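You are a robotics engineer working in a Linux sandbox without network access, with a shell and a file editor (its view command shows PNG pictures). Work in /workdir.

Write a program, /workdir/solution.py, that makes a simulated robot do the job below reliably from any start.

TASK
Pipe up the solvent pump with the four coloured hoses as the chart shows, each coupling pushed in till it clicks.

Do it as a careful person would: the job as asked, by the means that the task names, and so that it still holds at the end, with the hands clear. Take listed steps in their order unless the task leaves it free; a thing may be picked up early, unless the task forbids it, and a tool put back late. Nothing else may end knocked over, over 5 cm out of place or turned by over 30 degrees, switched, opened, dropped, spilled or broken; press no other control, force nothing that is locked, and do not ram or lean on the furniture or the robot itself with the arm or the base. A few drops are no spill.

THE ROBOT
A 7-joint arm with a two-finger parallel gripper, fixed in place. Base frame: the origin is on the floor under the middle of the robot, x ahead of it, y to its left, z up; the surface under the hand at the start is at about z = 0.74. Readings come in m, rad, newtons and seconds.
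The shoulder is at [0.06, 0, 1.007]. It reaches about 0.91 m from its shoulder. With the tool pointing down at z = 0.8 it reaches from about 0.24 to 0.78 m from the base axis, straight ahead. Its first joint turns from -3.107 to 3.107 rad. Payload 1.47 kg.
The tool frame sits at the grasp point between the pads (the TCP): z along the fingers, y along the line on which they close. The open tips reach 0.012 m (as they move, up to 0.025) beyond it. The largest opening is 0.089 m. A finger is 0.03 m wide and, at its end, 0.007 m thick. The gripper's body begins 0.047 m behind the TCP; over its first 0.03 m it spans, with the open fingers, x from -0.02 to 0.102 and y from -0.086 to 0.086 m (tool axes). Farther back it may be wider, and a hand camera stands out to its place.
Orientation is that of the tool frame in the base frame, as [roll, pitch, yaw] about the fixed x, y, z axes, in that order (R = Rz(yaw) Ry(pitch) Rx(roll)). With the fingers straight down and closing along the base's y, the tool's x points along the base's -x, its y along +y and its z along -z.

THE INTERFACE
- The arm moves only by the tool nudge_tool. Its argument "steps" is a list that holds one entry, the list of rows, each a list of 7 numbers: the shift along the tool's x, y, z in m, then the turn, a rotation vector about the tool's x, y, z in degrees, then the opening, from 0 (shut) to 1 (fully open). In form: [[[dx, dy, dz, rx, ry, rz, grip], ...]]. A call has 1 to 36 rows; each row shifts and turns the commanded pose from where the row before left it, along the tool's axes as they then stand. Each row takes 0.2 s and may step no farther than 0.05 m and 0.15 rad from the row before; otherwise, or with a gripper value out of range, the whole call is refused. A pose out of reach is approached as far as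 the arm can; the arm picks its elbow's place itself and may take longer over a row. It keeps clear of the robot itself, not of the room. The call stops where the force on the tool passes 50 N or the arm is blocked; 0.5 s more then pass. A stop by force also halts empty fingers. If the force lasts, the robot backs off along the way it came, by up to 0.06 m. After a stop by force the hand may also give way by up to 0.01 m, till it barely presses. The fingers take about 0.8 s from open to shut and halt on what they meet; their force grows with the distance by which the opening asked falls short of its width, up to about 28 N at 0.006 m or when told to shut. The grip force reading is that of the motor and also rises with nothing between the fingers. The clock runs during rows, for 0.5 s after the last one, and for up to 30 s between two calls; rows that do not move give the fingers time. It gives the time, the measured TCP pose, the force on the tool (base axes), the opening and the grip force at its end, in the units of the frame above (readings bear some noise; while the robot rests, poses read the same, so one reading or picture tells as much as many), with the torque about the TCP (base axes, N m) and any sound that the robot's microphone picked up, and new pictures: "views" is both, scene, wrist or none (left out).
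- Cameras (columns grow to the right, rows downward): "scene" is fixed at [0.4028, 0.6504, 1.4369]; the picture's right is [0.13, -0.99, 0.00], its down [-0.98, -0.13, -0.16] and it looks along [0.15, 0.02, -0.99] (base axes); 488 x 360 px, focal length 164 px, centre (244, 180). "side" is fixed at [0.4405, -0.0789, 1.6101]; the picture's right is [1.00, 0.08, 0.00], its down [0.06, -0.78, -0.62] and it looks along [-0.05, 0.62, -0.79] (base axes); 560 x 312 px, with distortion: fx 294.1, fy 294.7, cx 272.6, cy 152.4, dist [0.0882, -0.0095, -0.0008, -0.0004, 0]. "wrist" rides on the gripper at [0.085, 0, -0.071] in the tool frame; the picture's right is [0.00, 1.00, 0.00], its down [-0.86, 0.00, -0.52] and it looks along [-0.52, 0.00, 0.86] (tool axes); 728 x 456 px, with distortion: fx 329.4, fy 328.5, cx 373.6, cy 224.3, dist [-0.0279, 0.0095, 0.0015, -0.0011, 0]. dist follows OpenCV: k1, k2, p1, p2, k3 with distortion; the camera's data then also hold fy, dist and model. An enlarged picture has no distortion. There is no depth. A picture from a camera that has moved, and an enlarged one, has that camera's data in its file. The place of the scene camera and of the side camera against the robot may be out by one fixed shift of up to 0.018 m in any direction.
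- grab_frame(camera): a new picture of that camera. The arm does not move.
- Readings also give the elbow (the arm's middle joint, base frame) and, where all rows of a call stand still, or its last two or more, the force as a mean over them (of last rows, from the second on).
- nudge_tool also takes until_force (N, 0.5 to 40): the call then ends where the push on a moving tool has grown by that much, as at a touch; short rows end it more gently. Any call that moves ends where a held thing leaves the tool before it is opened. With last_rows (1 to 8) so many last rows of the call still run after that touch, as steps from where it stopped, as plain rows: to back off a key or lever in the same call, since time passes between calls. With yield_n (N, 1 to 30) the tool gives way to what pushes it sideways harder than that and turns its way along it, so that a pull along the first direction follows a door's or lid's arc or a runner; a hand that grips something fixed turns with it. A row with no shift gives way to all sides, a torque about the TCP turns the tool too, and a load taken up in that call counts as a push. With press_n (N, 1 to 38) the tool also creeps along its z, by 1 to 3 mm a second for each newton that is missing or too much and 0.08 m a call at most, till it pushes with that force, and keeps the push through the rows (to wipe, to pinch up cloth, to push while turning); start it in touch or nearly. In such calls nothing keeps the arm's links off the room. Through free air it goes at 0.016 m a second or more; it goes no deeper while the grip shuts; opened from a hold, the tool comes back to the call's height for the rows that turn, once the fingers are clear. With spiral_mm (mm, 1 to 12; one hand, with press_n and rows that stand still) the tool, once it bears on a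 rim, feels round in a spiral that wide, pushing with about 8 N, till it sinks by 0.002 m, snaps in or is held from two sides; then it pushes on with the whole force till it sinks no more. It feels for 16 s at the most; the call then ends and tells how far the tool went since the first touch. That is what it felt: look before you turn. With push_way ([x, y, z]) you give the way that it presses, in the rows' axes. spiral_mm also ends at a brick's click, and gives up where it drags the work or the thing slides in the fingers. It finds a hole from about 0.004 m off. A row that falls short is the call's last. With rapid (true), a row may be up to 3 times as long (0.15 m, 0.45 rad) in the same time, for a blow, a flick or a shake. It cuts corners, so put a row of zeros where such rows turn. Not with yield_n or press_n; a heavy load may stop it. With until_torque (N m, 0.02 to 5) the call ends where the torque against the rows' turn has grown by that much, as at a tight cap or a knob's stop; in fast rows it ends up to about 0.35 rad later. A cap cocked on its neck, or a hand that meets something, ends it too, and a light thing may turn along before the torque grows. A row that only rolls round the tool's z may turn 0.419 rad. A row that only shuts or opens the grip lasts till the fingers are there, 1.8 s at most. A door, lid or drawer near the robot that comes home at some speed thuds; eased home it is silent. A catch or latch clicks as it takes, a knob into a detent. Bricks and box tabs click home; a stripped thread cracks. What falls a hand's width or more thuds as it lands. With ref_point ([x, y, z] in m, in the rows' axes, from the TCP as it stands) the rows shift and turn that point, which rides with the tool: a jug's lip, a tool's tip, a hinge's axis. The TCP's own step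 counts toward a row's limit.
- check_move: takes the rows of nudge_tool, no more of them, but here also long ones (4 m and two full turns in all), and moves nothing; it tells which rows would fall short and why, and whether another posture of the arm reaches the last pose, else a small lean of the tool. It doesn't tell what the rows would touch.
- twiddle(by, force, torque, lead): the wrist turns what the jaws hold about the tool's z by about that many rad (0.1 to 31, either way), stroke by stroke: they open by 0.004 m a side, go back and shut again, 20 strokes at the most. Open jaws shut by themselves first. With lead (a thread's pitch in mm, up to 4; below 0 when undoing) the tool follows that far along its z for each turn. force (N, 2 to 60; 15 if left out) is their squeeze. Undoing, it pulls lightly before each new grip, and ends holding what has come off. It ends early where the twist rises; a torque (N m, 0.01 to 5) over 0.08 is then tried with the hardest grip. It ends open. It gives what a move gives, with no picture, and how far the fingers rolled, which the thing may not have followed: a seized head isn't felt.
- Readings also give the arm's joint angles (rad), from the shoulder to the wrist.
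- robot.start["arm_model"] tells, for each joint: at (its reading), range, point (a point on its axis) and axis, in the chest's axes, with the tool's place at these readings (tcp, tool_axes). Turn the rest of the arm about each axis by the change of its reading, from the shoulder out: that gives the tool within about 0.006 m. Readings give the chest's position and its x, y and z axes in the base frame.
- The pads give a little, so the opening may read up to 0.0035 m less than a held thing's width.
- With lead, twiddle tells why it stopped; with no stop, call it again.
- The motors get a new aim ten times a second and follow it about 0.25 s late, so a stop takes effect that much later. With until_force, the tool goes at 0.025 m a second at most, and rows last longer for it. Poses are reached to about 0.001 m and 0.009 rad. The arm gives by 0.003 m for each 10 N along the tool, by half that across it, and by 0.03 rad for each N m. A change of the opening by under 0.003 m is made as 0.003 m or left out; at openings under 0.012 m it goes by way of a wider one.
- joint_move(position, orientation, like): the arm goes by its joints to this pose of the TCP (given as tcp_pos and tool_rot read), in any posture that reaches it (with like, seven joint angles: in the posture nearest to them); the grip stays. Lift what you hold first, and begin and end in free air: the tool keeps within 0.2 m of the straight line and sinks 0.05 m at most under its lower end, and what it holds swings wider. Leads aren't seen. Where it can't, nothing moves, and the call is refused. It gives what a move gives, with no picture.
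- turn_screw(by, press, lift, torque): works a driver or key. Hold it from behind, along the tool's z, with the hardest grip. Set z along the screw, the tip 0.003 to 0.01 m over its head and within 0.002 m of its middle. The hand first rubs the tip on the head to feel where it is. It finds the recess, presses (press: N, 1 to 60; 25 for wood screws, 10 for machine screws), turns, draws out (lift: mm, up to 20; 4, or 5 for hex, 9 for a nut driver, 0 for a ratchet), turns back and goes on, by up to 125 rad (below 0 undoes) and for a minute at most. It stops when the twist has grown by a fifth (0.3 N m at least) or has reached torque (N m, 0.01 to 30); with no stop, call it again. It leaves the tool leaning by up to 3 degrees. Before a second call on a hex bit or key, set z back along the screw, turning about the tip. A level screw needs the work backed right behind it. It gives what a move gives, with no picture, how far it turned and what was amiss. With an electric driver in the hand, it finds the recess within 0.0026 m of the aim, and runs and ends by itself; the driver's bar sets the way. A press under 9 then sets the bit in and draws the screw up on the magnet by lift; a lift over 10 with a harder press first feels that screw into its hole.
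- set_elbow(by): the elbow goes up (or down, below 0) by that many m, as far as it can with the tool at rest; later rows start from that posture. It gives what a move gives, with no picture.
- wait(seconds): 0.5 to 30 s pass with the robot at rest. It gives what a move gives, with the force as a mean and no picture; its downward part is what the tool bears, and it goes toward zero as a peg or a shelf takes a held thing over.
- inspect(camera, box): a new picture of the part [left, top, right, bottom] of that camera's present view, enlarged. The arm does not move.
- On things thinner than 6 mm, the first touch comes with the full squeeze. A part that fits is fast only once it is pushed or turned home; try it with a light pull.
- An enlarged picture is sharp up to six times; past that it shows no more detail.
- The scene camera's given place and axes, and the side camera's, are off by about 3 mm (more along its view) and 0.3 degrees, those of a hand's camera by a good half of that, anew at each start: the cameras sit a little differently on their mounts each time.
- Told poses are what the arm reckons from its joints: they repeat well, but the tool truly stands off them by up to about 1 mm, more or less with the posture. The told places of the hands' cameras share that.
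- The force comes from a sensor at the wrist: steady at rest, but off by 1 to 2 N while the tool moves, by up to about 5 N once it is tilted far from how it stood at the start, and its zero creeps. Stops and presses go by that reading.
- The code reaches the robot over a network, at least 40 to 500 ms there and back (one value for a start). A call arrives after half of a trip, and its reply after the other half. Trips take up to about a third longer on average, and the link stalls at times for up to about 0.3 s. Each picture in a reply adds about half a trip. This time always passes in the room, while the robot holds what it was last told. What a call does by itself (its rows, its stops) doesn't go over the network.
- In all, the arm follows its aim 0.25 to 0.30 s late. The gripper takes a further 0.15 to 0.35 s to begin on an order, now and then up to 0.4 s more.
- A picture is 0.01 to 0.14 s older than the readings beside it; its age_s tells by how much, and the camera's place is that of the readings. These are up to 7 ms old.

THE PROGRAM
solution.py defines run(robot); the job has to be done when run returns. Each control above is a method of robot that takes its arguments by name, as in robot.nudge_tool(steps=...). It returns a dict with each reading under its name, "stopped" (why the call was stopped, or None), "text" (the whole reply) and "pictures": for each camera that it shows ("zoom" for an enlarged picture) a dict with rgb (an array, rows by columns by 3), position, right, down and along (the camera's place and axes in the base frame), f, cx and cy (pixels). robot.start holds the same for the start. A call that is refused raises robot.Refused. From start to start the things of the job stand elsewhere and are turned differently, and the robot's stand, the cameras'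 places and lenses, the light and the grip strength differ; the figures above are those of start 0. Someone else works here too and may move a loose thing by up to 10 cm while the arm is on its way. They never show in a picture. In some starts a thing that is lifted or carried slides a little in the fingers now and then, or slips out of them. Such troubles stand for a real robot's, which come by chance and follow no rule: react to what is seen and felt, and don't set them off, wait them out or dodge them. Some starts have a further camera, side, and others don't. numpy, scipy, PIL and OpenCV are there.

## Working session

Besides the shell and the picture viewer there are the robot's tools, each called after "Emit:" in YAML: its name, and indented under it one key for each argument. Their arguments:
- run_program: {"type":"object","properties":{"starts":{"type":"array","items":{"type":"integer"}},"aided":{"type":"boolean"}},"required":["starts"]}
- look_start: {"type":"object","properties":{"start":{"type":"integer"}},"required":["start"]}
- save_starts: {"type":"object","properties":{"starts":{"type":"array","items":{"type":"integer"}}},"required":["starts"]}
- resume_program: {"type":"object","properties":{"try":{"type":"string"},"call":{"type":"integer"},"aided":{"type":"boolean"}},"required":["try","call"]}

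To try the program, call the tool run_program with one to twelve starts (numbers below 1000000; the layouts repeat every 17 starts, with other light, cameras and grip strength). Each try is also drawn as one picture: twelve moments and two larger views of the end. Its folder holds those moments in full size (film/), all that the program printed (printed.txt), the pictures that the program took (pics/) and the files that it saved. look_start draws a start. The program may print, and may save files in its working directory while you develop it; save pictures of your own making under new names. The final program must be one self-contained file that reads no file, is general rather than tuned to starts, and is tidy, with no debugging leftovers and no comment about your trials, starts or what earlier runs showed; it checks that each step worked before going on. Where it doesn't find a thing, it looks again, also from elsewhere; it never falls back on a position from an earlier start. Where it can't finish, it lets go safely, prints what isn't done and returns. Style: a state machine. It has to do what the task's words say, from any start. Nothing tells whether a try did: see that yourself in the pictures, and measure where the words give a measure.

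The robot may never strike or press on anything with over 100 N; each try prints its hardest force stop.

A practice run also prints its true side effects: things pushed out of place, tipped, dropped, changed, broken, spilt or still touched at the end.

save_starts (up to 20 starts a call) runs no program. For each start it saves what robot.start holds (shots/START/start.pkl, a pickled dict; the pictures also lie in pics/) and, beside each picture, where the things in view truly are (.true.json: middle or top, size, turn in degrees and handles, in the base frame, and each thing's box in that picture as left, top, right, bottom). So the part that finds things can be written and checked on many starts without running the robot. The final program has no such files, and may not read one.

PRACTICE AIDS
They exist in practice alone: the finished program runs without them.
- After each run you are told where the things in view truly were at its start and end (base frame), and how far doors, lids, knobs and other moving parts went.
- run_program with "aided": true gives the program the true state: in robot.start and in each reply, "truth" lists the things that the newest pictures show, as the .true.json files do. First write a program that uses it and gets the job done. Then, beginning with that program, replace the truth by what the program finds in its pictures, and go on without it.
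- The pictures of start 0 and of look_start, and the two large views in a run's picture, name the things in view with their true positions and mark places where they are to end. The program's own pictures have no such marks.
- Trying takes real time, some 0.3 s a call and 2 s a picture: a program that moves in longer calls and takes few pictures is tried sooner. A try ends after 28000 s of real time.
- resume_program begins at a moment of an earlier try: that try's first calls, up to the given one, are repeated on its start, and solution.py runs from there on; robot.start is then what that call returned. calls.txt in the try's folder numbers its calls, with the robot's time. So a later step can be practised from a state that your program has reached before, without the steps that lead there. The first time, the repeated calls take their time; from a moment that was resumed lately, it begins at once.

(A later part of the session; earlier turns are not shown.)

Emit:
run_program:
  starts: [77,94,67,84,61,66,53,54,63,51,52,55]

```text
start 77: the program ran to its end; ended at 2404 s after 967 calls; force stops 0; side effects: none; picture: runs/023_start77/film.png
truly, at the start (base frame, m): green hose middle [0.372, 0.08, 0.745]; green coupling middle [0.418, 0.174, 0.748], turned -55.0 degrees; green coupling middle [0.476, 0.088, 0.747], turned -56.0 degrees; red hose middle [0.319, 0.074, 0.743]; red coupling middle [0.414, 0.117, 0.747], turned -97.0 degrees; red coupling middle [0.404, 0.014, 0.747], turned -95.0 degrees; blue hose middle [0.356, -0.072, 0.743]; blue coupling middle [0.454, -0.035, 0.747], turned -99.0 degrees; blue coupling middle [0.438, -0.137, 0.747], turned -98.0 degrees; yellow hose middle [0.568, -0.178, 0.805]; yellow coupling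 middle [0.597, -0.144, 0.75], turned -95.0 degrees; yellow coupling middle [0.578, -0.256, 0.748], turned -94.0 degrees
truly, at the end (base frame, m): green hose middle [0.404, 0.041, 0.759]; green coupling middle [0.488, 0.127, 0.77], turned -88.0 degrees; green coupling middle [0.487, -0.046, 0.77], turned -92.0 degrees; red hose middle [0.398, -0.196, 0.755]; red coupling middle [0.488, -0.155, 0.77], turned -90.0 degrees; red coupling middle [0.488, -0.235, 0.77], turned -90.0 degrees; blue hose middle [0.411, 0.112, 0.762]; blue coupling middle [0.488, 0.215, 0.77], turned -89.0 degrees; blue coupling middle [0.488, 0.006, 0.771], turned -93.0 degrees; yellow hose middle [0.455, -0.003, 0.773]; yellow coupling middle [0.486, 0.076, 0.769], turned -101.0 degrees; yellow coupling middle [0.488, -0.103, 0.77], turned -94.0 degrees
All four hoses are connected.

start 94: the program ran to its end; ended at 2855 s after 1318 calls; force stops 1, the hardest at 50 N; side effects: none; picture: runs/023_start94/film.png
truly, at the start (base frame, m): green hose middle [0.372, 0.08, 0.745]; green coupling middle [0.418, 0.174, 0.748], turned -55.0 degrees; green coupling middle [0.476, 0.088, 0.747], turned -56.0 degrees; red hose middle [0.319, 0.074, 0.743]; red coupling middle [0.414, 0.117, 0.747], turned -97.0 degrees; red coupling middle [0.404, 0.014, 0.747], turned -95.0 degrees; blue hose middle [0.356, -0.072, 0.743]; blue coupling middle [0.454, -0.035, 0.747], turned -99.0 degrees; blue coupling middle [0.438, -0.137, 0.747], turned -98.0 degrees; yellow hose middle [0.568, -0.178, 0.805]; yellow coupling middle [0.597, -0.144, 0.75], turned -95.0 degrees; yellow coupling middle [0.578, -0.256, 0.748], turned -94.0 degrees
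truly, at the end (base frame, m): green hose middle [0.402, 0.044, 0.757]; green coupling middle [0.488, 0.128, 0.77], turned -89.0 degrees; green coupling middle [0.483, -0.046, 0.769], turned -93.0 degrees; red hose middle [0.331, 0.08, 0.743]; red coupling middle [0.432, 0.138, 0.747], turned -86.0 degrees; red coupling middle [0.408, -0.002, 0.747], turned -108.0 degrees; blue hose middle [0.411, 0.11, 0.762]; blue coupling middle [0.488, 0.214, 0.77], turned -88.0 degrees; blue coupling middle [0.488, 0.005, 0.77], turned -91.0 degrees; yellow hose middle [0.475, -0.031, 0.762]; yellow coupling middle [0.475, -0.041, 0.753], turned 9.0 degrees; yellow coupling middle [0.478, -0.116, 0.751], turned -95.0 degrees
Not connected: DRAIN, A OUT, B IN, B OUT, WASTE

start 67: the program ran to its end; ended at 1227 s after 574 calls; force stops 0; side effects: none; picture: runs/023_start67/film.png
truly, at the start (base frame, m): green hose middle [0.525, 0.318, 0.743]; green coupling middle [0.603, 0.389, 0.747], turned -78.0 degrees; green coupling middle [0.625, 0.287, 0.747], turned -78.0 degrees; red hose middle [0.504, 0.152, 0.745]; red coupling middle [0.587, 0.224, 0.747], turned -75.0 degrees; red coupling middle [0.598, 0.123, 0.748], turned -75.0 degrees; blue hose middle [0.477, 0.052, 0.746]; blue coupling middle [0.575, 0.061, 0.747], turned -117.0 degrees; blue coupling middle [0.545, -0.028, 0.747], turned -112.0 degrees; yellow hose middle [0.483, -0.101, 0.743]; yellow coupling middle [0.585, -0.077, 0.747], turned -107.0 degrees; yellow coupling middle [0.555, -0.177, 0.747], turned -107.0 degrees
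truly, at the end (base frame, m): green hose middle [0.556, 0.141, 0.758]; green coupling middle [0.638, 0.228, 0.77], turned -90.0 degrees; green coupling middle [0.638, 0.053, 0.77], turned -90.0 degrees; red hose middle [0.548, -0.096, 0.765]; red coupling middle [0.638, -0.135, 0.77], turned 90.0 degrees; red coupling middle [0.638, -0.055, 0.77], turned 90.0 degrees; blue hose middle [0.563, 0.211, 0.755]; blue coupling middle [0.638, 0.315, 0.77], turned -88.0 degrees; blue coupling middle [0.638, 0.106, 0.77], turned -92.0 degrees; yellow hose middle [0.556, 0.086, 0.755]; yellow coupling middle [0.637, 0.175, 0.77], turned -87.0 degrees; yellow coupling middle [0.638, -0.002, 0.77], turned -92.0 degrees
All four hoses are connected.

start 84: the program ran to its end; ended at 964 s after 458 calls; force stops 0; side effects: none; picture: runs/023_start84/film.png
truly, at the start (base frame, m): green hose middle [0.525, 0.318, 0.743]; green coupling middle [0.603, 0.389, 0.747], turned -78.0 degrees; green coupling middle [0.625, 0.287, 0.747], turned -78.0 degrees; red hose middle [0.504, 0.152, 0.745]; red coupling middle [0.587, 0.224, 0.747], turned -75.0 degrees; red coupling middle [0.598, 0.123, 0.748], turned -75.0 degrees; blue hose middle [0.477, 0.052, 0.746]; blue coupling middle [0.575, 0.061, 0.747], turned -117.0 degrees; blue coupling middle [0.545, -0.028, 0.747], turned -112.0 degrees; yellow hose middle [0.483, -0.101, 0.743]; yellow coupling middle [0.585, -0.077, 0.747], turned -107.0 degrees; yellow coupling middle [0.555, -0.177, 0.747], turned -107.0 degrees
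truly, at the end (base frame, m): green hose middle [0.556, 0.141, 0.757]; green coupling middle [0.638, 0.228, 0.77], turned -89.0 degrees; green coupling middle [0.638, 0.053, 0.77], turned -90.0 degrees; red hose middle [0.547, -0.093, 0.764]; red coupling middle [0.638, -0.135, 0.77], turned 91.0 degrees; red coupling middle [0.638, -0.055, 0.77], turned 90.0 degrees; blue hose middle [0.563, 0.21, 0.755]; blue coupling middle [0.638, 0.314, 0.77], turned -88.0 degrees; blue coupling middle [0.638, 0.105, 0.77], turned -91.0 degrees; yellow hose middle [0.556, 0.086, 0.754]; yellow coupling middle [0.638, 0.176, 0.77], turned -89.0 degrees; yellow coupling middle [0.638, -0.003, 0.77], turned -91.0 degrees
All four hoses are connected.

start 61: the program ran to its end; ended at 952 s after 480 calls; force stops 0; side effects: none; picture: runs/023_start61/film.png
truly, at the start (base frame, m): green hose middle [0.587, 0.277, 0.743]; green coupling middle [0.657, 0.35, 0.747], turned -88.0 degrees; red hose middle [0.425, 0.082, 0.745]; red coupling middle [0.466, 0.169, 0.747], turned -57.0 degrees; red coupling middle [0.52, 0.113, 0.748], turned -43.0 degrees; blue hose middle [0.454, 0.091, 0.743]; blue coupling middle [0.546, 0.138, 0.747], turned -95.0 degrees; blue coupling middle [0.542, 0.026, 0.747], turned -98.0 degrees; yellow hose middle [0.47, -0.035, 0.743]; yellow coupling middle [0.577, -0.028, 0.747], turned -113.0 degrees; yellow coupling middle [0.527, -0.12, 0.747], turned -114.0 degrees
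truly, at the end (base frame, m): green hose middle [0.587, 0.277, 0.743]; green coupling middle [0.657, 0.35, 0.747], turned -88.0 degrees; green coupling middle [0.689, 0.218, 0.747], turned -92.0 degrees; red hose middle [0.498, -0.146, 0.757]; red coupling middle [0.588, -0.105, 0.77], turned -90.0 degrees; red coupling middle [0.588, -0.185, 0.77], turned -90.0 degrees; blue hose middle [0.512, 0.161, 0.758]; blue coupling middle [0.588, 0.265, 0.77], turned -89.0 degrees; blue coupling middle [0.588, 0.055, 0.77], turned -91.0 degrees; yellow hose middle [0.506, 0.037, 0.76]; yellow coupling middle [0.588, 0.126, 0.77], turned -90.0 degrees; yellow coupling middle [0.588, -0.053, 0.77], turned -90.0 degrees
Not connected: FILL, A OUT

start 66: the program ran to its end; ended at 1783 s after 865 calls; force stops 0; side effects: none; picture: runs/023_start66/film.png
truly, at the start (base frame, m): green hose middle [0.626, 0.367, 0.743]; green coupling middle [0.717, 0.418, 0.747], turned -90.0 degrees; green coupling middle [0.717, 0.315, 0.747], turned -90.0 degrees; red hose middle [0.517, 0.302, 0.743]; red coupling middle [0.602, 0.363, 0.748], turned -85.0 degrees; red coupling middle [0.613, 0.258, 0.747], turned -85.0 degrees; blue hose middle [0.511, 0.065, 0.743]; blue coupling middle [0.58, 0.14, 0.747], turned -71.0 degrees; blue coupling middle [0.614, 0.049, 0.747], turned -71.0 degrees; yellow hose middle [0.522, -0.045, 0.743]; yellow coupling middle [0.625, -0.016, 0.747], turned -104.0 degrees; yellow coupling middle [0.595, -0.118, 0.747], turned -103.0 degrees
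truly, at the end (base frame, m): green hose middle [0.556, 0.188, 0.755]; green coupling middle [0.638, 0.278, 0.769], turned -89.0 degrees; green coupling middle [0.638, 0.103, 0.77], turned -91.0 degrees; red hose middle [0.549, -0.051, 0.766]; red coupling middle [0.638, -0.005, 0.77], turned -90.0 degrees; red coupling middle [0.638, -0.085, 0.769], turned -90.0 degrees; blue hose middle [0.562, 0.26, 0.759]; blue coupling middle [0.638, 0.365, 0.77], turned -89.0 degrees; blue coupling middle [0.638, 0.155, 0.77], turned -91.0 degrees; yellow hose middle [0.555, 0.136, 0.76]; yellow coupling middle [0.637, 0.226, 0.77], turned -90.0 degrees; yellow coupling middle [0.638, 0.047, 0.77], turned -90.0 degrees
All four hoses are connected.

start 53: the program ran to its end; ended at 1375 s after 633 calls; force stops 0; side effects: none; picture: runs/023_start53/film.png
truly, at the start (base frame, m): green hose middle [0.48, 0.303, 0.743]; green coupling middle [0.585, 0.299, 0.747], turned -122.0 degrees; green coupling middle [0.53, 0.211, 0.747], turned -122.0 degrees; red hose middle [0.422, 0.121, 0.743]; red coupling middle [0.527, 0.126, 0.747], turned -119.0 degrees; red coupling middle [0.472, 0.023, 0.747], turned -125.0 degrees; blue hose middle [0.423, 0.02, 0.745]; blue coupling middle [0.506, 0.085, 0.748], turned -81.0 degrees; blue coupling middle [0.521, -0.02, 0.747], turned -82.0 degrees; yellow hose middle [0.405, -0.175, 0.743]; yellow coupling middle [0.46, -0.085, 0.747], turned -61.0 degrees; yellow coupling middle [0.51, -0.177, 0.747], turned -61.0 degrees
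truly, at the end (base frame, m): green hose middle [0.455, 0.041, 0.758]; green coupling middle [0.538, 0.128, 0.77], turned -90.0 degrees; green coupling middle [0.538, -0.047, 0.77], turned -91.0 degrees; red hose middle [0.448, -0.195, 0.757]; red coupling middle [0.538, -0.155, 0.77], turned -90.0 degrees; red coupling middle [0.538, -0.235, 0.77], turned -90.0 degrees; blue hose middle [0.462, 0.111, 0.758]; blue coupling middle [0.538, 0.215, 0.77], turned -89.0 degrees; blue coupling middle [0.538, 0.006, 0.77], turned -92.0 degrees; yellow hose middle [0.455, -0.013, 0.761]; yellow coupling middle [0.538, 0.076, 0.77], turned -90.0 degrees; yellow coupling middle [0.538, -0.103, 0.77], turned -91.0 degrees
All four hoses are connected.

start 54: the program ran to its end; ended at 1091 s after 518 calls; force stops 0; side effects: none; picture: runs/023_start54/film.png
truly, at the start (base frame, m): green hose middle [0.477, 0.494, 0.743]; green coupling middle [0.581, 0.484, 0.747], turned -125.0 degrees; green coupling middle [0.521, 0.4, 0.747], turned -125.0 degrees; red hose middle [0.399, 0.17, 0.743]; red coupling middle [0.489, 0.224, 0.747], turned -89.0 degrees; red coupling middle [0.492, 0.12, 0.747], turned -88.0 degrees; blue hose middle [0.415, 0.055, 0.743]; blue coupling middle [0.517, 0.078, 0.747], turned -107.0 degrees; blue coupling middle [0.487, -0.021, 0.747], turned -107.0 degrees; yellow hose middle [0.407, -0.024, 0.745]; yellow coupling middle [0.495, 0.032, 0.747], turned -88.0 degrees; yellow coupling middle [0.501, -0.072, 0.747], turned -88.0 degrees
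truly, at the end (base frame, m): green hose middle [0.456, 0.241, 0.757]; green coupling middle [0.538, 0.328, 0.77], turned -89.0 degrees; green coupling middle [0.538, 0.153, 0.77], turned -91.0 degrees; red hose middle [0.449, 0.004, 0.754]; red coupling middle [0.538, 0.045, 0.77], turned -90.0 degrees; red coupling middle [0.538, -0.035, 0.77], turned -90.0 degrees; blue hose middle [0.461, 0.311, 0.762]; blue coupling middle [0.538, 0.415, 0.77], turned -90.0 degrees; blue coupling middle [0.538, 0.205, 0.77], turned -91.0 degrees; yellow hose middle [0.456, 0.187, 0.759]; yellow coupling middle [0.538, 0.276, 0.77], turned -90.0 degrees; yellow coupling middle [0.538, 0.097, 0.77], turned -90.0 degrees
All four hoses are connected.

start 63: the program ran to its end; ended at 852 s after 410 calls; force stops 0; side effects: none; picture: runs/023_start63/film.png
truly, at the start (base frame, m): green hose middle [0.35, 0.214, 0.745]; green coupling middle [0.44, 0.278, 0.747], turned -82.0 degrees; green coupling middle [0.439, 0.15, 0.748], turned -97.0 degrees; red hose middle [0.422, 0.15, 0.743]; red coupling middle [0.502, 0.217, 0.747], turned -80.0 degrees; red coupling middle [0.522, 0.115, 0.747], turned -82.0 degrees; blue hose middle [0.406, 0.023, 0.743]; blue coupling middle [0.504, 0.06, 0.747], turned -99.0 degrees; blue coupling middle [0.487, -0.043, 0.747], turned -99.0 degrees; yellow hose middle [0.313, -0.027, 0.743]; yellow coupling middle [0.39, 0.044, 0.748], turned -77.0 degrees; yellow coupling middle [0.414, -0.059, 0.747], turned -78.0 degrees
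truly, at the end (base frame, m): green hose middle [0.455, 0.141, 0.754]; green coupling middle [0.538, 0.228, 0.77], turned -90.0 degrees; green coupling middle [0.537, 0.053, 0.77], turned -91.0 degrees; red hose middle [0.448, -0.096, 0.755]; red coupling middle [0.538, -0.055, 0.77], turned -90.0 degrees; red coupling middle [0.538, -0.135, 0.77], turned -90.0 degrees; blue hose middle [0.462, 0.212, 0.762]; blue coupling middle [0.538, 0.315, 0.77], turned -90.0 degrees; blue coupling middle [0.538, 0.105, 0.77], turned -91.0 degrees; yellow hose middle [0.456, 0.087, 0.757]; yellow coupling middle [0.538, 0.176, 0.77], turned -90.0 degrees; yellow coupling middle [0.538, -0.003, 0.77], turned -90.0 degrees
All four hoses are connected.

start 51: the program ran to its end; ended at 994 s after 482 calls; force stops 0; side effects: none; picture: runs/023_start51/film.png
truly, at the start (base frame, m): green hose middle [0.257, 0.54, 0.743]; green coupling middle [0.291, 0.639, 0.747], turned -49.0 degrees; green coupling middle [0.36, 0.561, 0.747], turned -48.0 degrees; red hose middle [0.326, 0.412, 0.743]; red coupling middle [0.385, 0.498, 0.747], turned -64.0 degrees; red coupling middle [0.431, 0.405, 0.747], turned -64.0 degrees; blue hose middle [0.476, 0.293, 0.743]; blue coupling middle [0.521, 0.387, 0.747], turned -55.0 degrees; blue coupling middle [0.58, 0.302, 0.747], turned -55.0 degrees; yellow hose middle [0.53, 0.233, 0.745]; yellow coupling middle [0.533, 0.338, 0.748], turned -31.0 degrees; yellow coupling middle [0.622, 0.284, 0.747], turned -31.0 degrees
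truly, at the end (base frame, m): green hose middle [0.364, 0.493, 0.755]; green coupling middle [0.361, 0.612, 0.77], turned -45.0 degrees; green coupling middle [0.485, 0.489, 0.77], turned -46.0 degrees; red hose middle [0.526, 0.32, 0.756]; red coupling middle [0.561, 0.412, 0.77], turned -45.0 degrees; red coupling middle [0.618, 0.356, 0.77], turned -45.0 degrees; blue hose middle [0.318, 0.546, 0.762]; blue coupling middle [0.3, 0.674, 0.77], turned -44.0 degrees; blue coupling middle [0.448, 0.526, 0.77], turned -46.0 degrees; yellow hose middle [0.402, 0.454, 0.757]; yellow coupling middle [0.397, 0.575, 0.77], turned -45.0 degrees; yellow coupling middle [0.524, 0.449, 0.77], turned -45.0 degrees
All four hoses are connected.

start 52: the program ran to its end; ended at 936 s after 435 calls; force stops 0; side effects: none; picture: runs/023_start52/film.png
truly, at the start (base frame, m): green hose middle [0.278, 0.372, 0.743]; green coupling middle [0.336, 0.459, 0.747], turned -64.0 degrees; green coupling middle [0.382, 0.366, 0.747], turned -64.0 degrees; red hose middle [0.356, 0.202, 0.749]; red coupling middle [0.462, 0.22, 0.748], turned -111.0 degrees; red coupling middle [0.416, 0.11, 0.748], turned -119.0 degrees; blue hose middle [0.35, 0.184, 0.743]; blue coupling middle [0.413, 0.26, 0.747], turned -74.0 degrees; blue coupling middle [0.458, 0.162, 0.747], turned -76.0 degrees; yellow hose middle [0.333, -0.004, 0.743]; yellow coupling middle [0.432, 0.028, 0.747], turned -102.0 degrees; yellow coupling middle [0.41, -0.074, 0.747], turned -102.0 degrees; spares carton middle [0.725, -0.21, 0.975], turned -93.0 degrees
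truly, at the end (base frame, m): green hose middle [0.406, 0.241, 0.758]; green coupling middle [0.488, 0.328, 0.77], turned -90.0 degrees; green coupling middle [0.488, 0.153, 0.77], turned -90.0 degrees; red hose middle [0.398, 0.005, 0.756]; red coupling middle [0.488, 0.045, 0.77], turned -90.0 degrees; red coupling middle [0.488, -0.035, 0.77], turned -90.0 degrees; blue hose middle [0.412, 0.311, 0.757]; blue coupling middle [0.488, 0.415, 0.77], turned -89.0 degrees; blue coupling middle [0.488, 0.205, 0.77], turned -90.0 degrees; yellow hose middle [0.406, 0.186, 0.76]; yellow coupling middle [0.488, 0.276, 0.77], turned -90.0 degrees; yellow coupling middle [0.488, 0.097, 0.77], turned -90.0 degrees
All four hoses are connected.

start 55: the program ran to its end; ended at 1182 s after 508 calls; force stops 0; side effects: none; picture: runs/023_start55/film.png
truly, at the start (base frame, m): green hose middle [0.461, 0.203, 0.743]; green coupling middle [0.511, 0.294, 0.747], turned -59.0 degrees; green coupling middle [0.565, 0.205, 0.747], turned -59.0 degrees; red hose middle [0.432, -0.074, 0.743]; red coupling middle [0.494, 0.01, 0.747], turned -67.0 degrees; red coupling middle [0.536, -0.086, 0.747], turned -67.0 degrees; blue hose middle [0.513, 0.005, 0.743]; blue coupling middle [0.593, 0.088, 0.747], turned -100.0 degrees; blue coupling middle [0.575, -0.014, 0.747], turned -100.0 degrees; yellow hose middle [0.52, -0.177, 0.743]; yellow coupling middle [0.623, -0.158, 0.747], turned -110.0 degrees; yellow coupling middle [0.588, -0.256, 0.747], turned -110.0 degrees
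truly, at the end (base frame, m): green hose middle [0.555, 0.042, 0.758]; green coupling middle [0.638, 0.128, 0.77], turned -90.0 degrees; green coupling middle [0.638, -0.047, 0.77], turned -91.0 degrees; red hose middle [0.548, -0.196, 0.756]; red coupling middle [0.638, -0.155, 0.77], turned -90.0 degrees; red coupling middle [0.638, -0.235, 0.77], turned -90.0 degrees; blue hose middle [0.573, 0.095, 0.759]; blue coupling middle [0.638, 0.215, 0.77], turned -90.0 degrees; blue coupling middle [0.638, 0.005, 0.77], turned -92.0 degrees; yellow hose middle [0.555, -0.013, 0.761]; yellow coupling middle [0.638, 0.076, 0.77], turned -90.0 degrees; yellow coupling middle [0.638, -0.103, 0.77], turned -90.0 degrees
All four hoses are connected.
```

```bash
cd /workdir && ls && wc -l parts/*.py && python3 sm.py runs/023_start61
```

```text
base.py
build.sh
c1.log
c2.log
cache
dev.py
e1.py
e2.py
e3.py
e4.py
e5.py
e6.py
e7.py
ed.py
kin_t.py
lib.py
mk.sh
mont.py
ms.sh
parts
parts_013
parts_016
parts_019
parts_023
pics
ringdev.py
rp.py
runs
shots
sm.py
solution.py
start0
t1.py
t10.py
t11.py
t12.py
t13.py
t14.py
t2.py
t3.py
t4.py
t5.py
t6.py
t7.py
t8.py
t9.py
tools.py
v
wv.py
x_hang.py
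x_lim.py
x_res.py
x_tmp.py
x_yel.py
   45 parts/p0_head.py
  158 parts/p1_view.py
  126 parts/p2a_ports.py
  199 parts/p2b_hoses.py
  181 parts/p3_arm.py
   42 parts/p3b_room.py
  192 parts/p3c_plan.py
  488 parts/p4_job.py
 1431 total
== runs/023_start61
#1@30 fetch green grasp red[-80,73,9]h48p-2>7 z25.9 OK15N
#2@83 pull red[-102,-129,9]h18p-5 o4.4 z25.3 [-158,-155,25]>[-145,-132]
#3@119 grasp red[-100,-88,9]h47p-5>6 z27.8 OK15N
#4@177 fetch green grasp blue[-53,99,9]h-4p5>0 z25.7 OK14N
#5@232 grasp blue[-80,101,9]h-26p4>3 z26.4 OK13N
#6@286 fetch green fetch yellow o4.4 z25.2 [-173,-50,25]>[-185,30]
#7@324 fetch green grasp yellow[-57,120,9]h24p-2>2 z26.7 OK14N
#8@382 grasp yellow[-88,-45,9]h-28p2>5 z26.5 OK14N
#9@440 fetch green survey green
#10@460 fetch green survey green
#11@480 fetch green finish green
```

```bash
cd /workdir && cat parts/p0_head.py parts/p3b_room.py
```

```text
"""Pipe up the solvent pump with four coloured hoses, as its chart shows.

The wrist camera finds the row of ports and the loose couplings. Each coupling is
taken by its sleeve, measured in the fingers, set into its port, pushed until it
snaps and tried with a light pull. A state machine (class Job) runs these steps.

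Lengths are in metres, angles in radians, forces in newtons.
"""
from collections import Counter, namedtuple
from copy import copy
from itertools import combinations, permutations, product

import cv2
import numpy as np
from scipy.ndimage import gaussian_filter1d, map_coordinates
from scipy.optimize import least_squares
from scipy.sparse.csgraph import dijkstra
from scipy.spatial import cKDTree
from scipy.spatial.transform import Rotation

UP = np.array([0.0, 0.0, 1.0])


def heading_vector(heading, pitch=0.0):
    """Unit vector with that compass heading, rising by pitch."""
    return np.array([np.cos(heading) * np.cos(pitch), np.sin(heading) * np.cos(pitch), np.sin(pitch)])


def wrap(angle):
    return (angle + np.pi) % (2 * np.pi) - np.pi


def turn(vector):
    return Rotation.from_rotvec(vector).as_matrix()


def turn_between(start, end):
    """Rotation vector, in base axes, that takes one orientation to another."""
    return Rotation.from_matrix(end @ start.T).as_rotvec()


def hand(heading, tilt=0.0):
    """Tool axes with the fingers down and the camera trailing; tilt swings the fingertips ahead."""
    return turn(heading * UP) @ turn([0.0, -tilt, 0.0]) @ np.diag([-1.0, 1.0, -1.0])

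# ---------------------------------------------------------------------------- room for the hand

TIP = 0.025
FINGER_HALF_WIDTH = 0.015
# how far a finger stands out beyond its pad, by height above the fingertip
FINGER_HEIGHTS, FINGER_BULGE = [0.0, 0.016, 0.017, 0.045, 0.065], [0.008, 0.008, 0.013, 0.018, 0.036]
# the port blocks, the pump and the two bottles, as boxes in the row's axes
APPARATUS = np.array([[[0.0, -0.269, -0.1], [0.052, 0.269, 0.066]], [[0.11, -0.19, -0.1], [0.3, 0.19, 0.115]],
                      [[0.098, -0.27, -0.1], [0.3, -0.19, 0.17]], [[0.098, 0.19, -0.1], [0.3, 0.27, 0.17]]])


def finger_corners(opening, side):
    """Corners of one finger and its linkage, in tool axes."""
    tip = 0.012 + (TIP - 0.012) * np.sqrt(max(0.0, 1 - (opening / FULL_OPENING) ** 2))
    return np.array([[x, side * (opening / 2 + y), tip - height] for height, bulge in zip(FINGER_HEIGHTS, FINGER_BULGE)
                     for x in (-FINGER_HALF_WIDTH, FINGER_HALF_WIDTH) for y in (0.0, bulge)])


def finger_room(position, rot, opening, balls):
    """The gap between the balls and all that the fingers sweep in coming down and closing.

    The fingers come down by feel, so they may graze what lies under their tips, and their backs may brush a hose.
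    """
    x, y, z = ((balls[:, :3] - position) @ rot).T
    rooms = []
    for bulge in (np.interp(TIP - z + 0.5 * balls[:, 3], FINGER_HEIGHTS, FINGER_BULGE), FINGER_BULGE[0] - 0.002):
        gaps = np.array([np.abs(x) - FINGER_HALF_WIDTH, np.abs(y) - opening / 2 - bulge, z - TIP + 0.002])
        rooms.append(np.linalg.norm(np.maximum(gaps, 0), axis=0) + np.minimum(gaps.max(axis=0), 0) - balls[:, 3])
    brushing = np.minimum(np.maximum(rooms[0], 0.002 + 0.25 * rooms[0]), rooms[1])
    return np.where(balls[:, 3] > HOSE_RADIUS, rooms[0], brushing).min(initial=0.02)


def apparatus_room(row, position, rot, opening):
    """The gap between the hand and the apparatus."""
    heights = np.arange(0.0, 0.072, 0.003)[:, None]
    finger = np.stack(np.broadcast_arrays(np.linspace(-FINGER_HALF_WIDTH, FINGER_HALF_WIDTH, 7), opening / 2
                                          + np.interp(heights, FINGER_HEIGHTS, FINGER_BULGE), TIP - heights), axis=2)
    knuckles = np.mgrid[-0.015:0.016:0.01, -0.066:0.067:0.011, -0.03:0:1].reshape(3, -1).T
    body = np.mgrid[-0.02:0.103:0.02, -0.07:0.071:0.02, -0.047:0:1].reshape(3, -1).T
    points = np.vstack([finger.reshape(-1, 3), finger.reshape(-1, 3) * [1, -1, 1], knuckles, body])
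    points = row.to_row(position + points @ rot.T)
    return min(np.maximum(low - points, points - high).max(axis=1).min() for low, high in APPARATUS)
```

```bash
cd /workdir && cat parts/p3c_plan.py
```

```text
# ---------------------------------------------------------------------------- where to take hold

HOLD = np.array([-0.007, 0.0, 0.0185])  # where a coupling's middle is to sit, in tool axes
HOSE_OPENING, TIGHT_OPENING, SLEEVE_OPENING = 0.02, 0.013, 0.024
CARRY_HEIGHT, TRAVEL_HEIGHT, HANG_HEIGHT = 0.08, 0.27, 0.37
ARCH_HEIGHT = 0.08  # a hose that is taken higher up than this stands in an arch
# where the hand ends laying a hose down, and where its free coupling then rests: out from the port and to the side
LANDINGS = [((0.107, -0.01), (0.075, 0.123)), ((0.1, 0.03), (0.095, 0.15)), ((0.148, 0.02), (0.122, 0.144)),
            ((0.185, 0.01), (0.152, 0.15))]
# places along and across a coupling that have to be clear for the fingers to take it
FOOTPRINT = np.array(list(product([-0.022, -0.007, 0.008, 0.02], [-0.012, 0.0, 0.012]))).T

# a way to take hold of a hose, and how easy that is
Hold = namedtuple("Hold", "ease position rot opening")


def heading_of(rot):
    return np.arctan2(rot[1, 1], rot[0, 1]) - np.pi / 2


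def at_height(row, point, height):
    return np.array([point[0], point[1], row.table + height])


def neighbours(scene, coupling):
    """Balls on all that lies round this coupling of the scene, but for its own hose right behind it or overhead."""
    trace = scene.hoses[coupling.colour]
    offsets = trace - coupling.middle
    behind = (offsets @ coupling.axis < CONE_END) & (np.linalg.norm(np.cross(offsets, coupling.axis), axis=1) < 0.005)
    balls = np.vstack([scene.obstacles([other for other in scene.couplings if other is not coupling], coupling.colour),
                       hose_balls(trace[~behind & (offsets[:, 2] < 0.025)])])
    return balls[np.linalg.norm(balls[:, :2] - coupling.middle[:2], axis=1) < 0.08]


def sleeve_grasp(scene, coupling, seen):
    """(room, pose, opening) for the sleeve of the scene's coupling, now seen there.

    The grip is deep and the opening wide where they can be; a shallow grip passes over a hose on the table.
    """
    row, balls = scene.row, neighbours(scene, coupling)
    grasps = []
    for tilt in {np.clip(seen.pitch, -0.4, 0.3), np.clip(0.0, seen.pitch - 0.03, seen.pitch + 0.2)}:
        rot = hand(seen.heading, tilt)
        for shallow, opening in product((0.0, 0.002, 0.004), (0.032, 0.027, 0.022)):
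            position = seen.middle - rot @ (HOLD + [0, 0, shallow])
            lowest = (position + finger_corners(2 * SLEEVE_RADIUS, 1) @ rot.T)[:, 2].min()
            position = position + max(0.0, row.table + 0.0007 - lowest) * UP
            room = min(finger_room(position, rot, opening, balls), apparatus_room(row, position, rot, opening))
            merit = min(room, 0.003) + 0.1 * opening - 0.3 * shallow - 0.01 * abs(tilt - seen.pitch)
            grasps.append((merit, room, (position, rot), opening))
    return max(grasps, key=lambda grasp: grasp[0])[1:]


def holds_at(row, point, heading, balls, openings):
    """Holds across something that lies at the point and runs that way, where there is room for the fingers."""
    position = at_height(row, point, max(0.0, point[2] - row.table - 0.007) + TIP)
    cramped = 200 * max(0.0, LEAST_REACH - np.linalg.norm(position[:2]))
    for rot, opening in product((hand(heading), hand(heading + np.pi)), openings):
        room = finger_room(position - 0.002 * UP, rot, opening, balls)
        if room > 0 and (room := min(room, apparatus_room(row, position, rot, opening))) > 0:
            yield Hold(min(room / 0.004, 2) - cramped - 1.2 * (opening < HOSE_OPENING), position, rot, opening)


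def hose_holds(scene, colour):
    """(index among its points, hold) for the straight, level stretches of the hose."""
    row, trace, others = scene.row, scene.hoses[colour], scene.obstacles(scene.couplings, colour)
    for index, point in enumerate(trace):
        near = trace[np.linalg.norm(trace - point, axis=1) < 0.017]
        if len(near) < 4:
            continue
        middle = near.mean(axis=0)
        _, spreads, (way, _, _) = np.linalg.svd(near - middle)
        if spreads[1] > 0.35 * spreads[0] or abs(way[2]) > 0.5:
            continue
        middle += way * (way @ (point - middle))
        strands = trace[(np.linalg.norm(np.cross(trace - middle, way), axis=1) > 0.009)
                        & (np.abs((trace - middle) @ way) < FINGER_HALF_WIDTH)]
        balls = np.vstack([others, hose_balls(strands)])
        balls = balls[np.linalg.norm(balls[:, :3] - middle, axis=1) < 0.08]
        for hold in holds_at(row, middle, np.arctan2(way[1], way[0]), balls, (HOSE_OPENING, TIGHT_OPENING)):
            yield index, hold


def clearance(scene, points, colour):
    """How far, seen from above, the points lie from the ports and from the hoses of other colours, up to 0.03.

    A hose that lies flat on the table is less in the way than one that hangs above it.
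    """
    balls = np.vstack([scene.obstacles([c for c in scene.couplings if c.colour != colour], colour), np.zeros(4)])
    tree = cKDTree(np.c_[balls[:, :2], 0.01 * (balls[:, 2] < scene.row.table + 0.005)])
    return np.minimum(tree.query(points * [1, 1, 0])[0], np.minimum(-scene.row.to_row(points)[..., 0] - 0.01, 0.03))


def resting_place(scene, colour, port, side, out, aside):
    """(clearance, coupling) for the free end of a hose that bends to that side of its port and comes to rest there."""
    row, left = scene.row, PORT_OFFSETS[port] + side * aside
    coupling = Coupling(colour, [*row.to_base([-out, left, RESTING_HEIGHT]),
                                 row.heading + side * (6 * (out + aside) - 0.8), 0.0])
    gaps = clearance(scene, coupling.at(*FOOTPRINT), colour)
    return (2 * gaps.min() + gaps.mean()) / 3 - max(0.0, abs(left) - 0.275), coupling


def plan_landing(scene, colour, port, side):
    """For a hose that hangs from the hand and bends to that side: (clearance, poses) that lay it down by the port.

    The hose springs into its bend as it comes down, and the hand gives way to that. Where the hand does so decides
    where the free coupling comes to rest, and that place is chosen to be clear.
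    """
    merits = [resting_place(scene, colour, port, side, *place)[0] - 0.03 * place[0] for _, place in LANDINGS]
    out, aside = LANDINGS[np.argmax(merits)][0]
    way = [(0.085, 0.06, HANG_HEIGHT), (0.085, 0.06, 0.29), (0.065, 0.033, 0.22), (0.03, 0.005, 0.17), (0, 0, 0.12)]
    return max(merits), [(scene.row.to_base([ahead - out, PORT_OFFSETS[port] + side * (aside + more), height]),
                          hand(scene.row.heading)) for ahead, more, height in way]


def plan_pull(scene, coupling, port, side, troubles):
    """(hold, poses) that take a hemmed-in coupling by its nose or by its hose and lay it in the clear, or None.

    The hose's other end is in the port, and it is to bend to that side.
    """
    row, colour = scene.row, coupling.colour
    lengths = length_along(scene.hoses[colour], coupling.at(CONE_END))
    holds = [(lengths[index], hold) for index, hold in hose_holds(scene, colour) if lengths[index] < 0.2]
    if coupling in scene.couplings:
        holds += [(0.0, hold) for hold in holds_at(row, coupling.at(0.014), coupling.heading,
                                                   neighbours(scene, coupling), [SLEEVE_OPENING])]
    holds = [(max(length - 0.025, 0.0) / 0.02 - hold.ease + 2 * troubles(hold.position)
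              + 0.2 * abs(wrap(heading_of(hold.rot) - row.heading)), length, hold)
             for length, hold in holds if troubles(hold.position) < 3]
    if not holds:
        return None
    _, length, hold = min(holds, key=lambda item: item[0])
    position, rot = hold.position, hold.rot
    places = [resting_place(scene, colour, port, side, out, aside)
              for out, aside in product(np.arange(0.06, 0.161, 0.0125), np.arange(0.12, 0.186, 0.0125))
              if aside > 0.095 + 0.3 * out]
    shifts = np.array([np.linalg.norm(place.middle - coupling.middle) for _, place in places])
    goal = places[np.argmax(np.array([gap for gap, _ in places]) - 0.05 * shifts - (shifts < 0.025))][1]
    swing = turn(wrap(goal.heading - coupling.heading) * UP)
    place = at_height(row, goal.middle + swing @ (position - coupling.middle), 0.0)
    standing = position[2] > row.table + ARCH_HEIGHT
    back = -row.inward if standing else position - coupling.middle if length else -coupling.axis
    drawn = position + 0.025 * back * [1, 1, 0] / np.linalg.norm(back[:2]) + 0.012 * UP
    if apparatus_room(row, drawn, rot, 0.016) < 0.002:
        drawn = position + 0.012 * UP
    resting = position[2] - row.table if standing else TIP + 0.004
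    height = max(CARRY_HEIGHT + 0.3 * length, resting + 0.04)
    path = [(drawn, rot), (at_height(row, drawn, height), rot), (place + height * UP, swing @ rot),
            (place + resting * UP, swing @ rot)]
    anchor = row.port(port) - (SLEEVE_FRONT - CONE_END) * row.inward
    reach = max(HOSE_LENGTH - length - 0.04, np.linalg.norm(position - anchor))
    return hold, [(anchor + (point - anchor) * min(1.0, reach / np.linalg.norm(point - anchor)), axes)
                  for point, axes in path]


def plan_fetch(scene, source, colour, troubles):
    """(hold, poses) that lift a loose hose by its bend, as source shows it, and lay it before the ports; or None."""
    row, trace = scene.row, source.hoses[colour]
    local = row.to_row(trace)
    couplings = [coupling for coupling in source.couplings if coupling.colour == colour]
    # the bend is the part farthest from the couplings; where they don't show, the most outward and highest part
    bend = 2 * local[:, 2] - local[:, 0]
    if len(couplings) == 2:
        bend = np.min([np.linalg.norm(trace - coupling.middle, axis=1) for coupling in couplings], axis=0)
    holds = [(3 * troubles(hold.position) - 60 * bend[index] - hold.ease, hold)
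             for index, hold in hose_holds(source, colour) if troubles(hold.position) < 3]
    if not holds:
        return None
    hold = min(holds, key=lambda item: item[0])[1]
    position, rot = hold.position, hold.rot
    ends = [coupling.middle for coupling in couplings]
    legs = (np.mean(ends if len(ends) == 2 else trace, axis=0) - position) * [1, 1, 0] + 0.02 * row.inward
    legs += 0.03 * rot[:, 1] * np.sign(legs @ rot[:, 1])
    legs /= np.linalg.norm(legs)
    level = turn(wrap(row.heading - np.arctan2(legs[1], legs[0])) * UP) @ rot
    places = np.mgrid[-0.09:-0.045:0.01, -0.19:0.191:0.01, 0:1].reshape(3, -1).T
    spots = np.array([list(product([-0.025, -0.01, 0.01], side * np.array([0.045, 0.06, 0.075]), [0.0]))
                      for side in (1, -1)])
    gaps = clearance(scene, row.to_base(places[:, None, None] + spots), colour)
    merits = (gaps.mean(axis=2) + gaps.min(axis=2)).sum(axis=1) + gaps.min(axis=2).max(axis=1)
    inward, left, _ = places[np.argmax(merits - 0.05 * np.abs(places[:, 1]))]
    height = position[2] - row.table
    if height > ARCH_HEIGHT:
        # a hose that stands up in an arch keeps that shape, and is set down as it stood
        drawn, laying = position + 0.02 * UP, [(-0.04, 0.33), (-0.04, height + 0.02), (-0.04, height)]
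    else:
        others = scene.obstacles([other for other in scene.couplings if other.colour != colour], colour)
        clear = all(finger_room(position + way * (UP - legs), rot, 0.005, others) > 0 for way in (0.01, 0.02, 0.035))
        drawn = position + 0.05 * UP - 0.05 * clear * legs
        laying = [(0.0, 0.33), (0.0, 0.2), (-0.05, 0.17), (-0.11, 0.11), (-0.13, 0.06), (-0.135, TIP + 0.004)]
    return hold, [(drawn, rot), (at_height(row, drawn, 0.33), rot)] + [
        (row.to_base([inward + back, left, up]), level) for back, up in laying]
```

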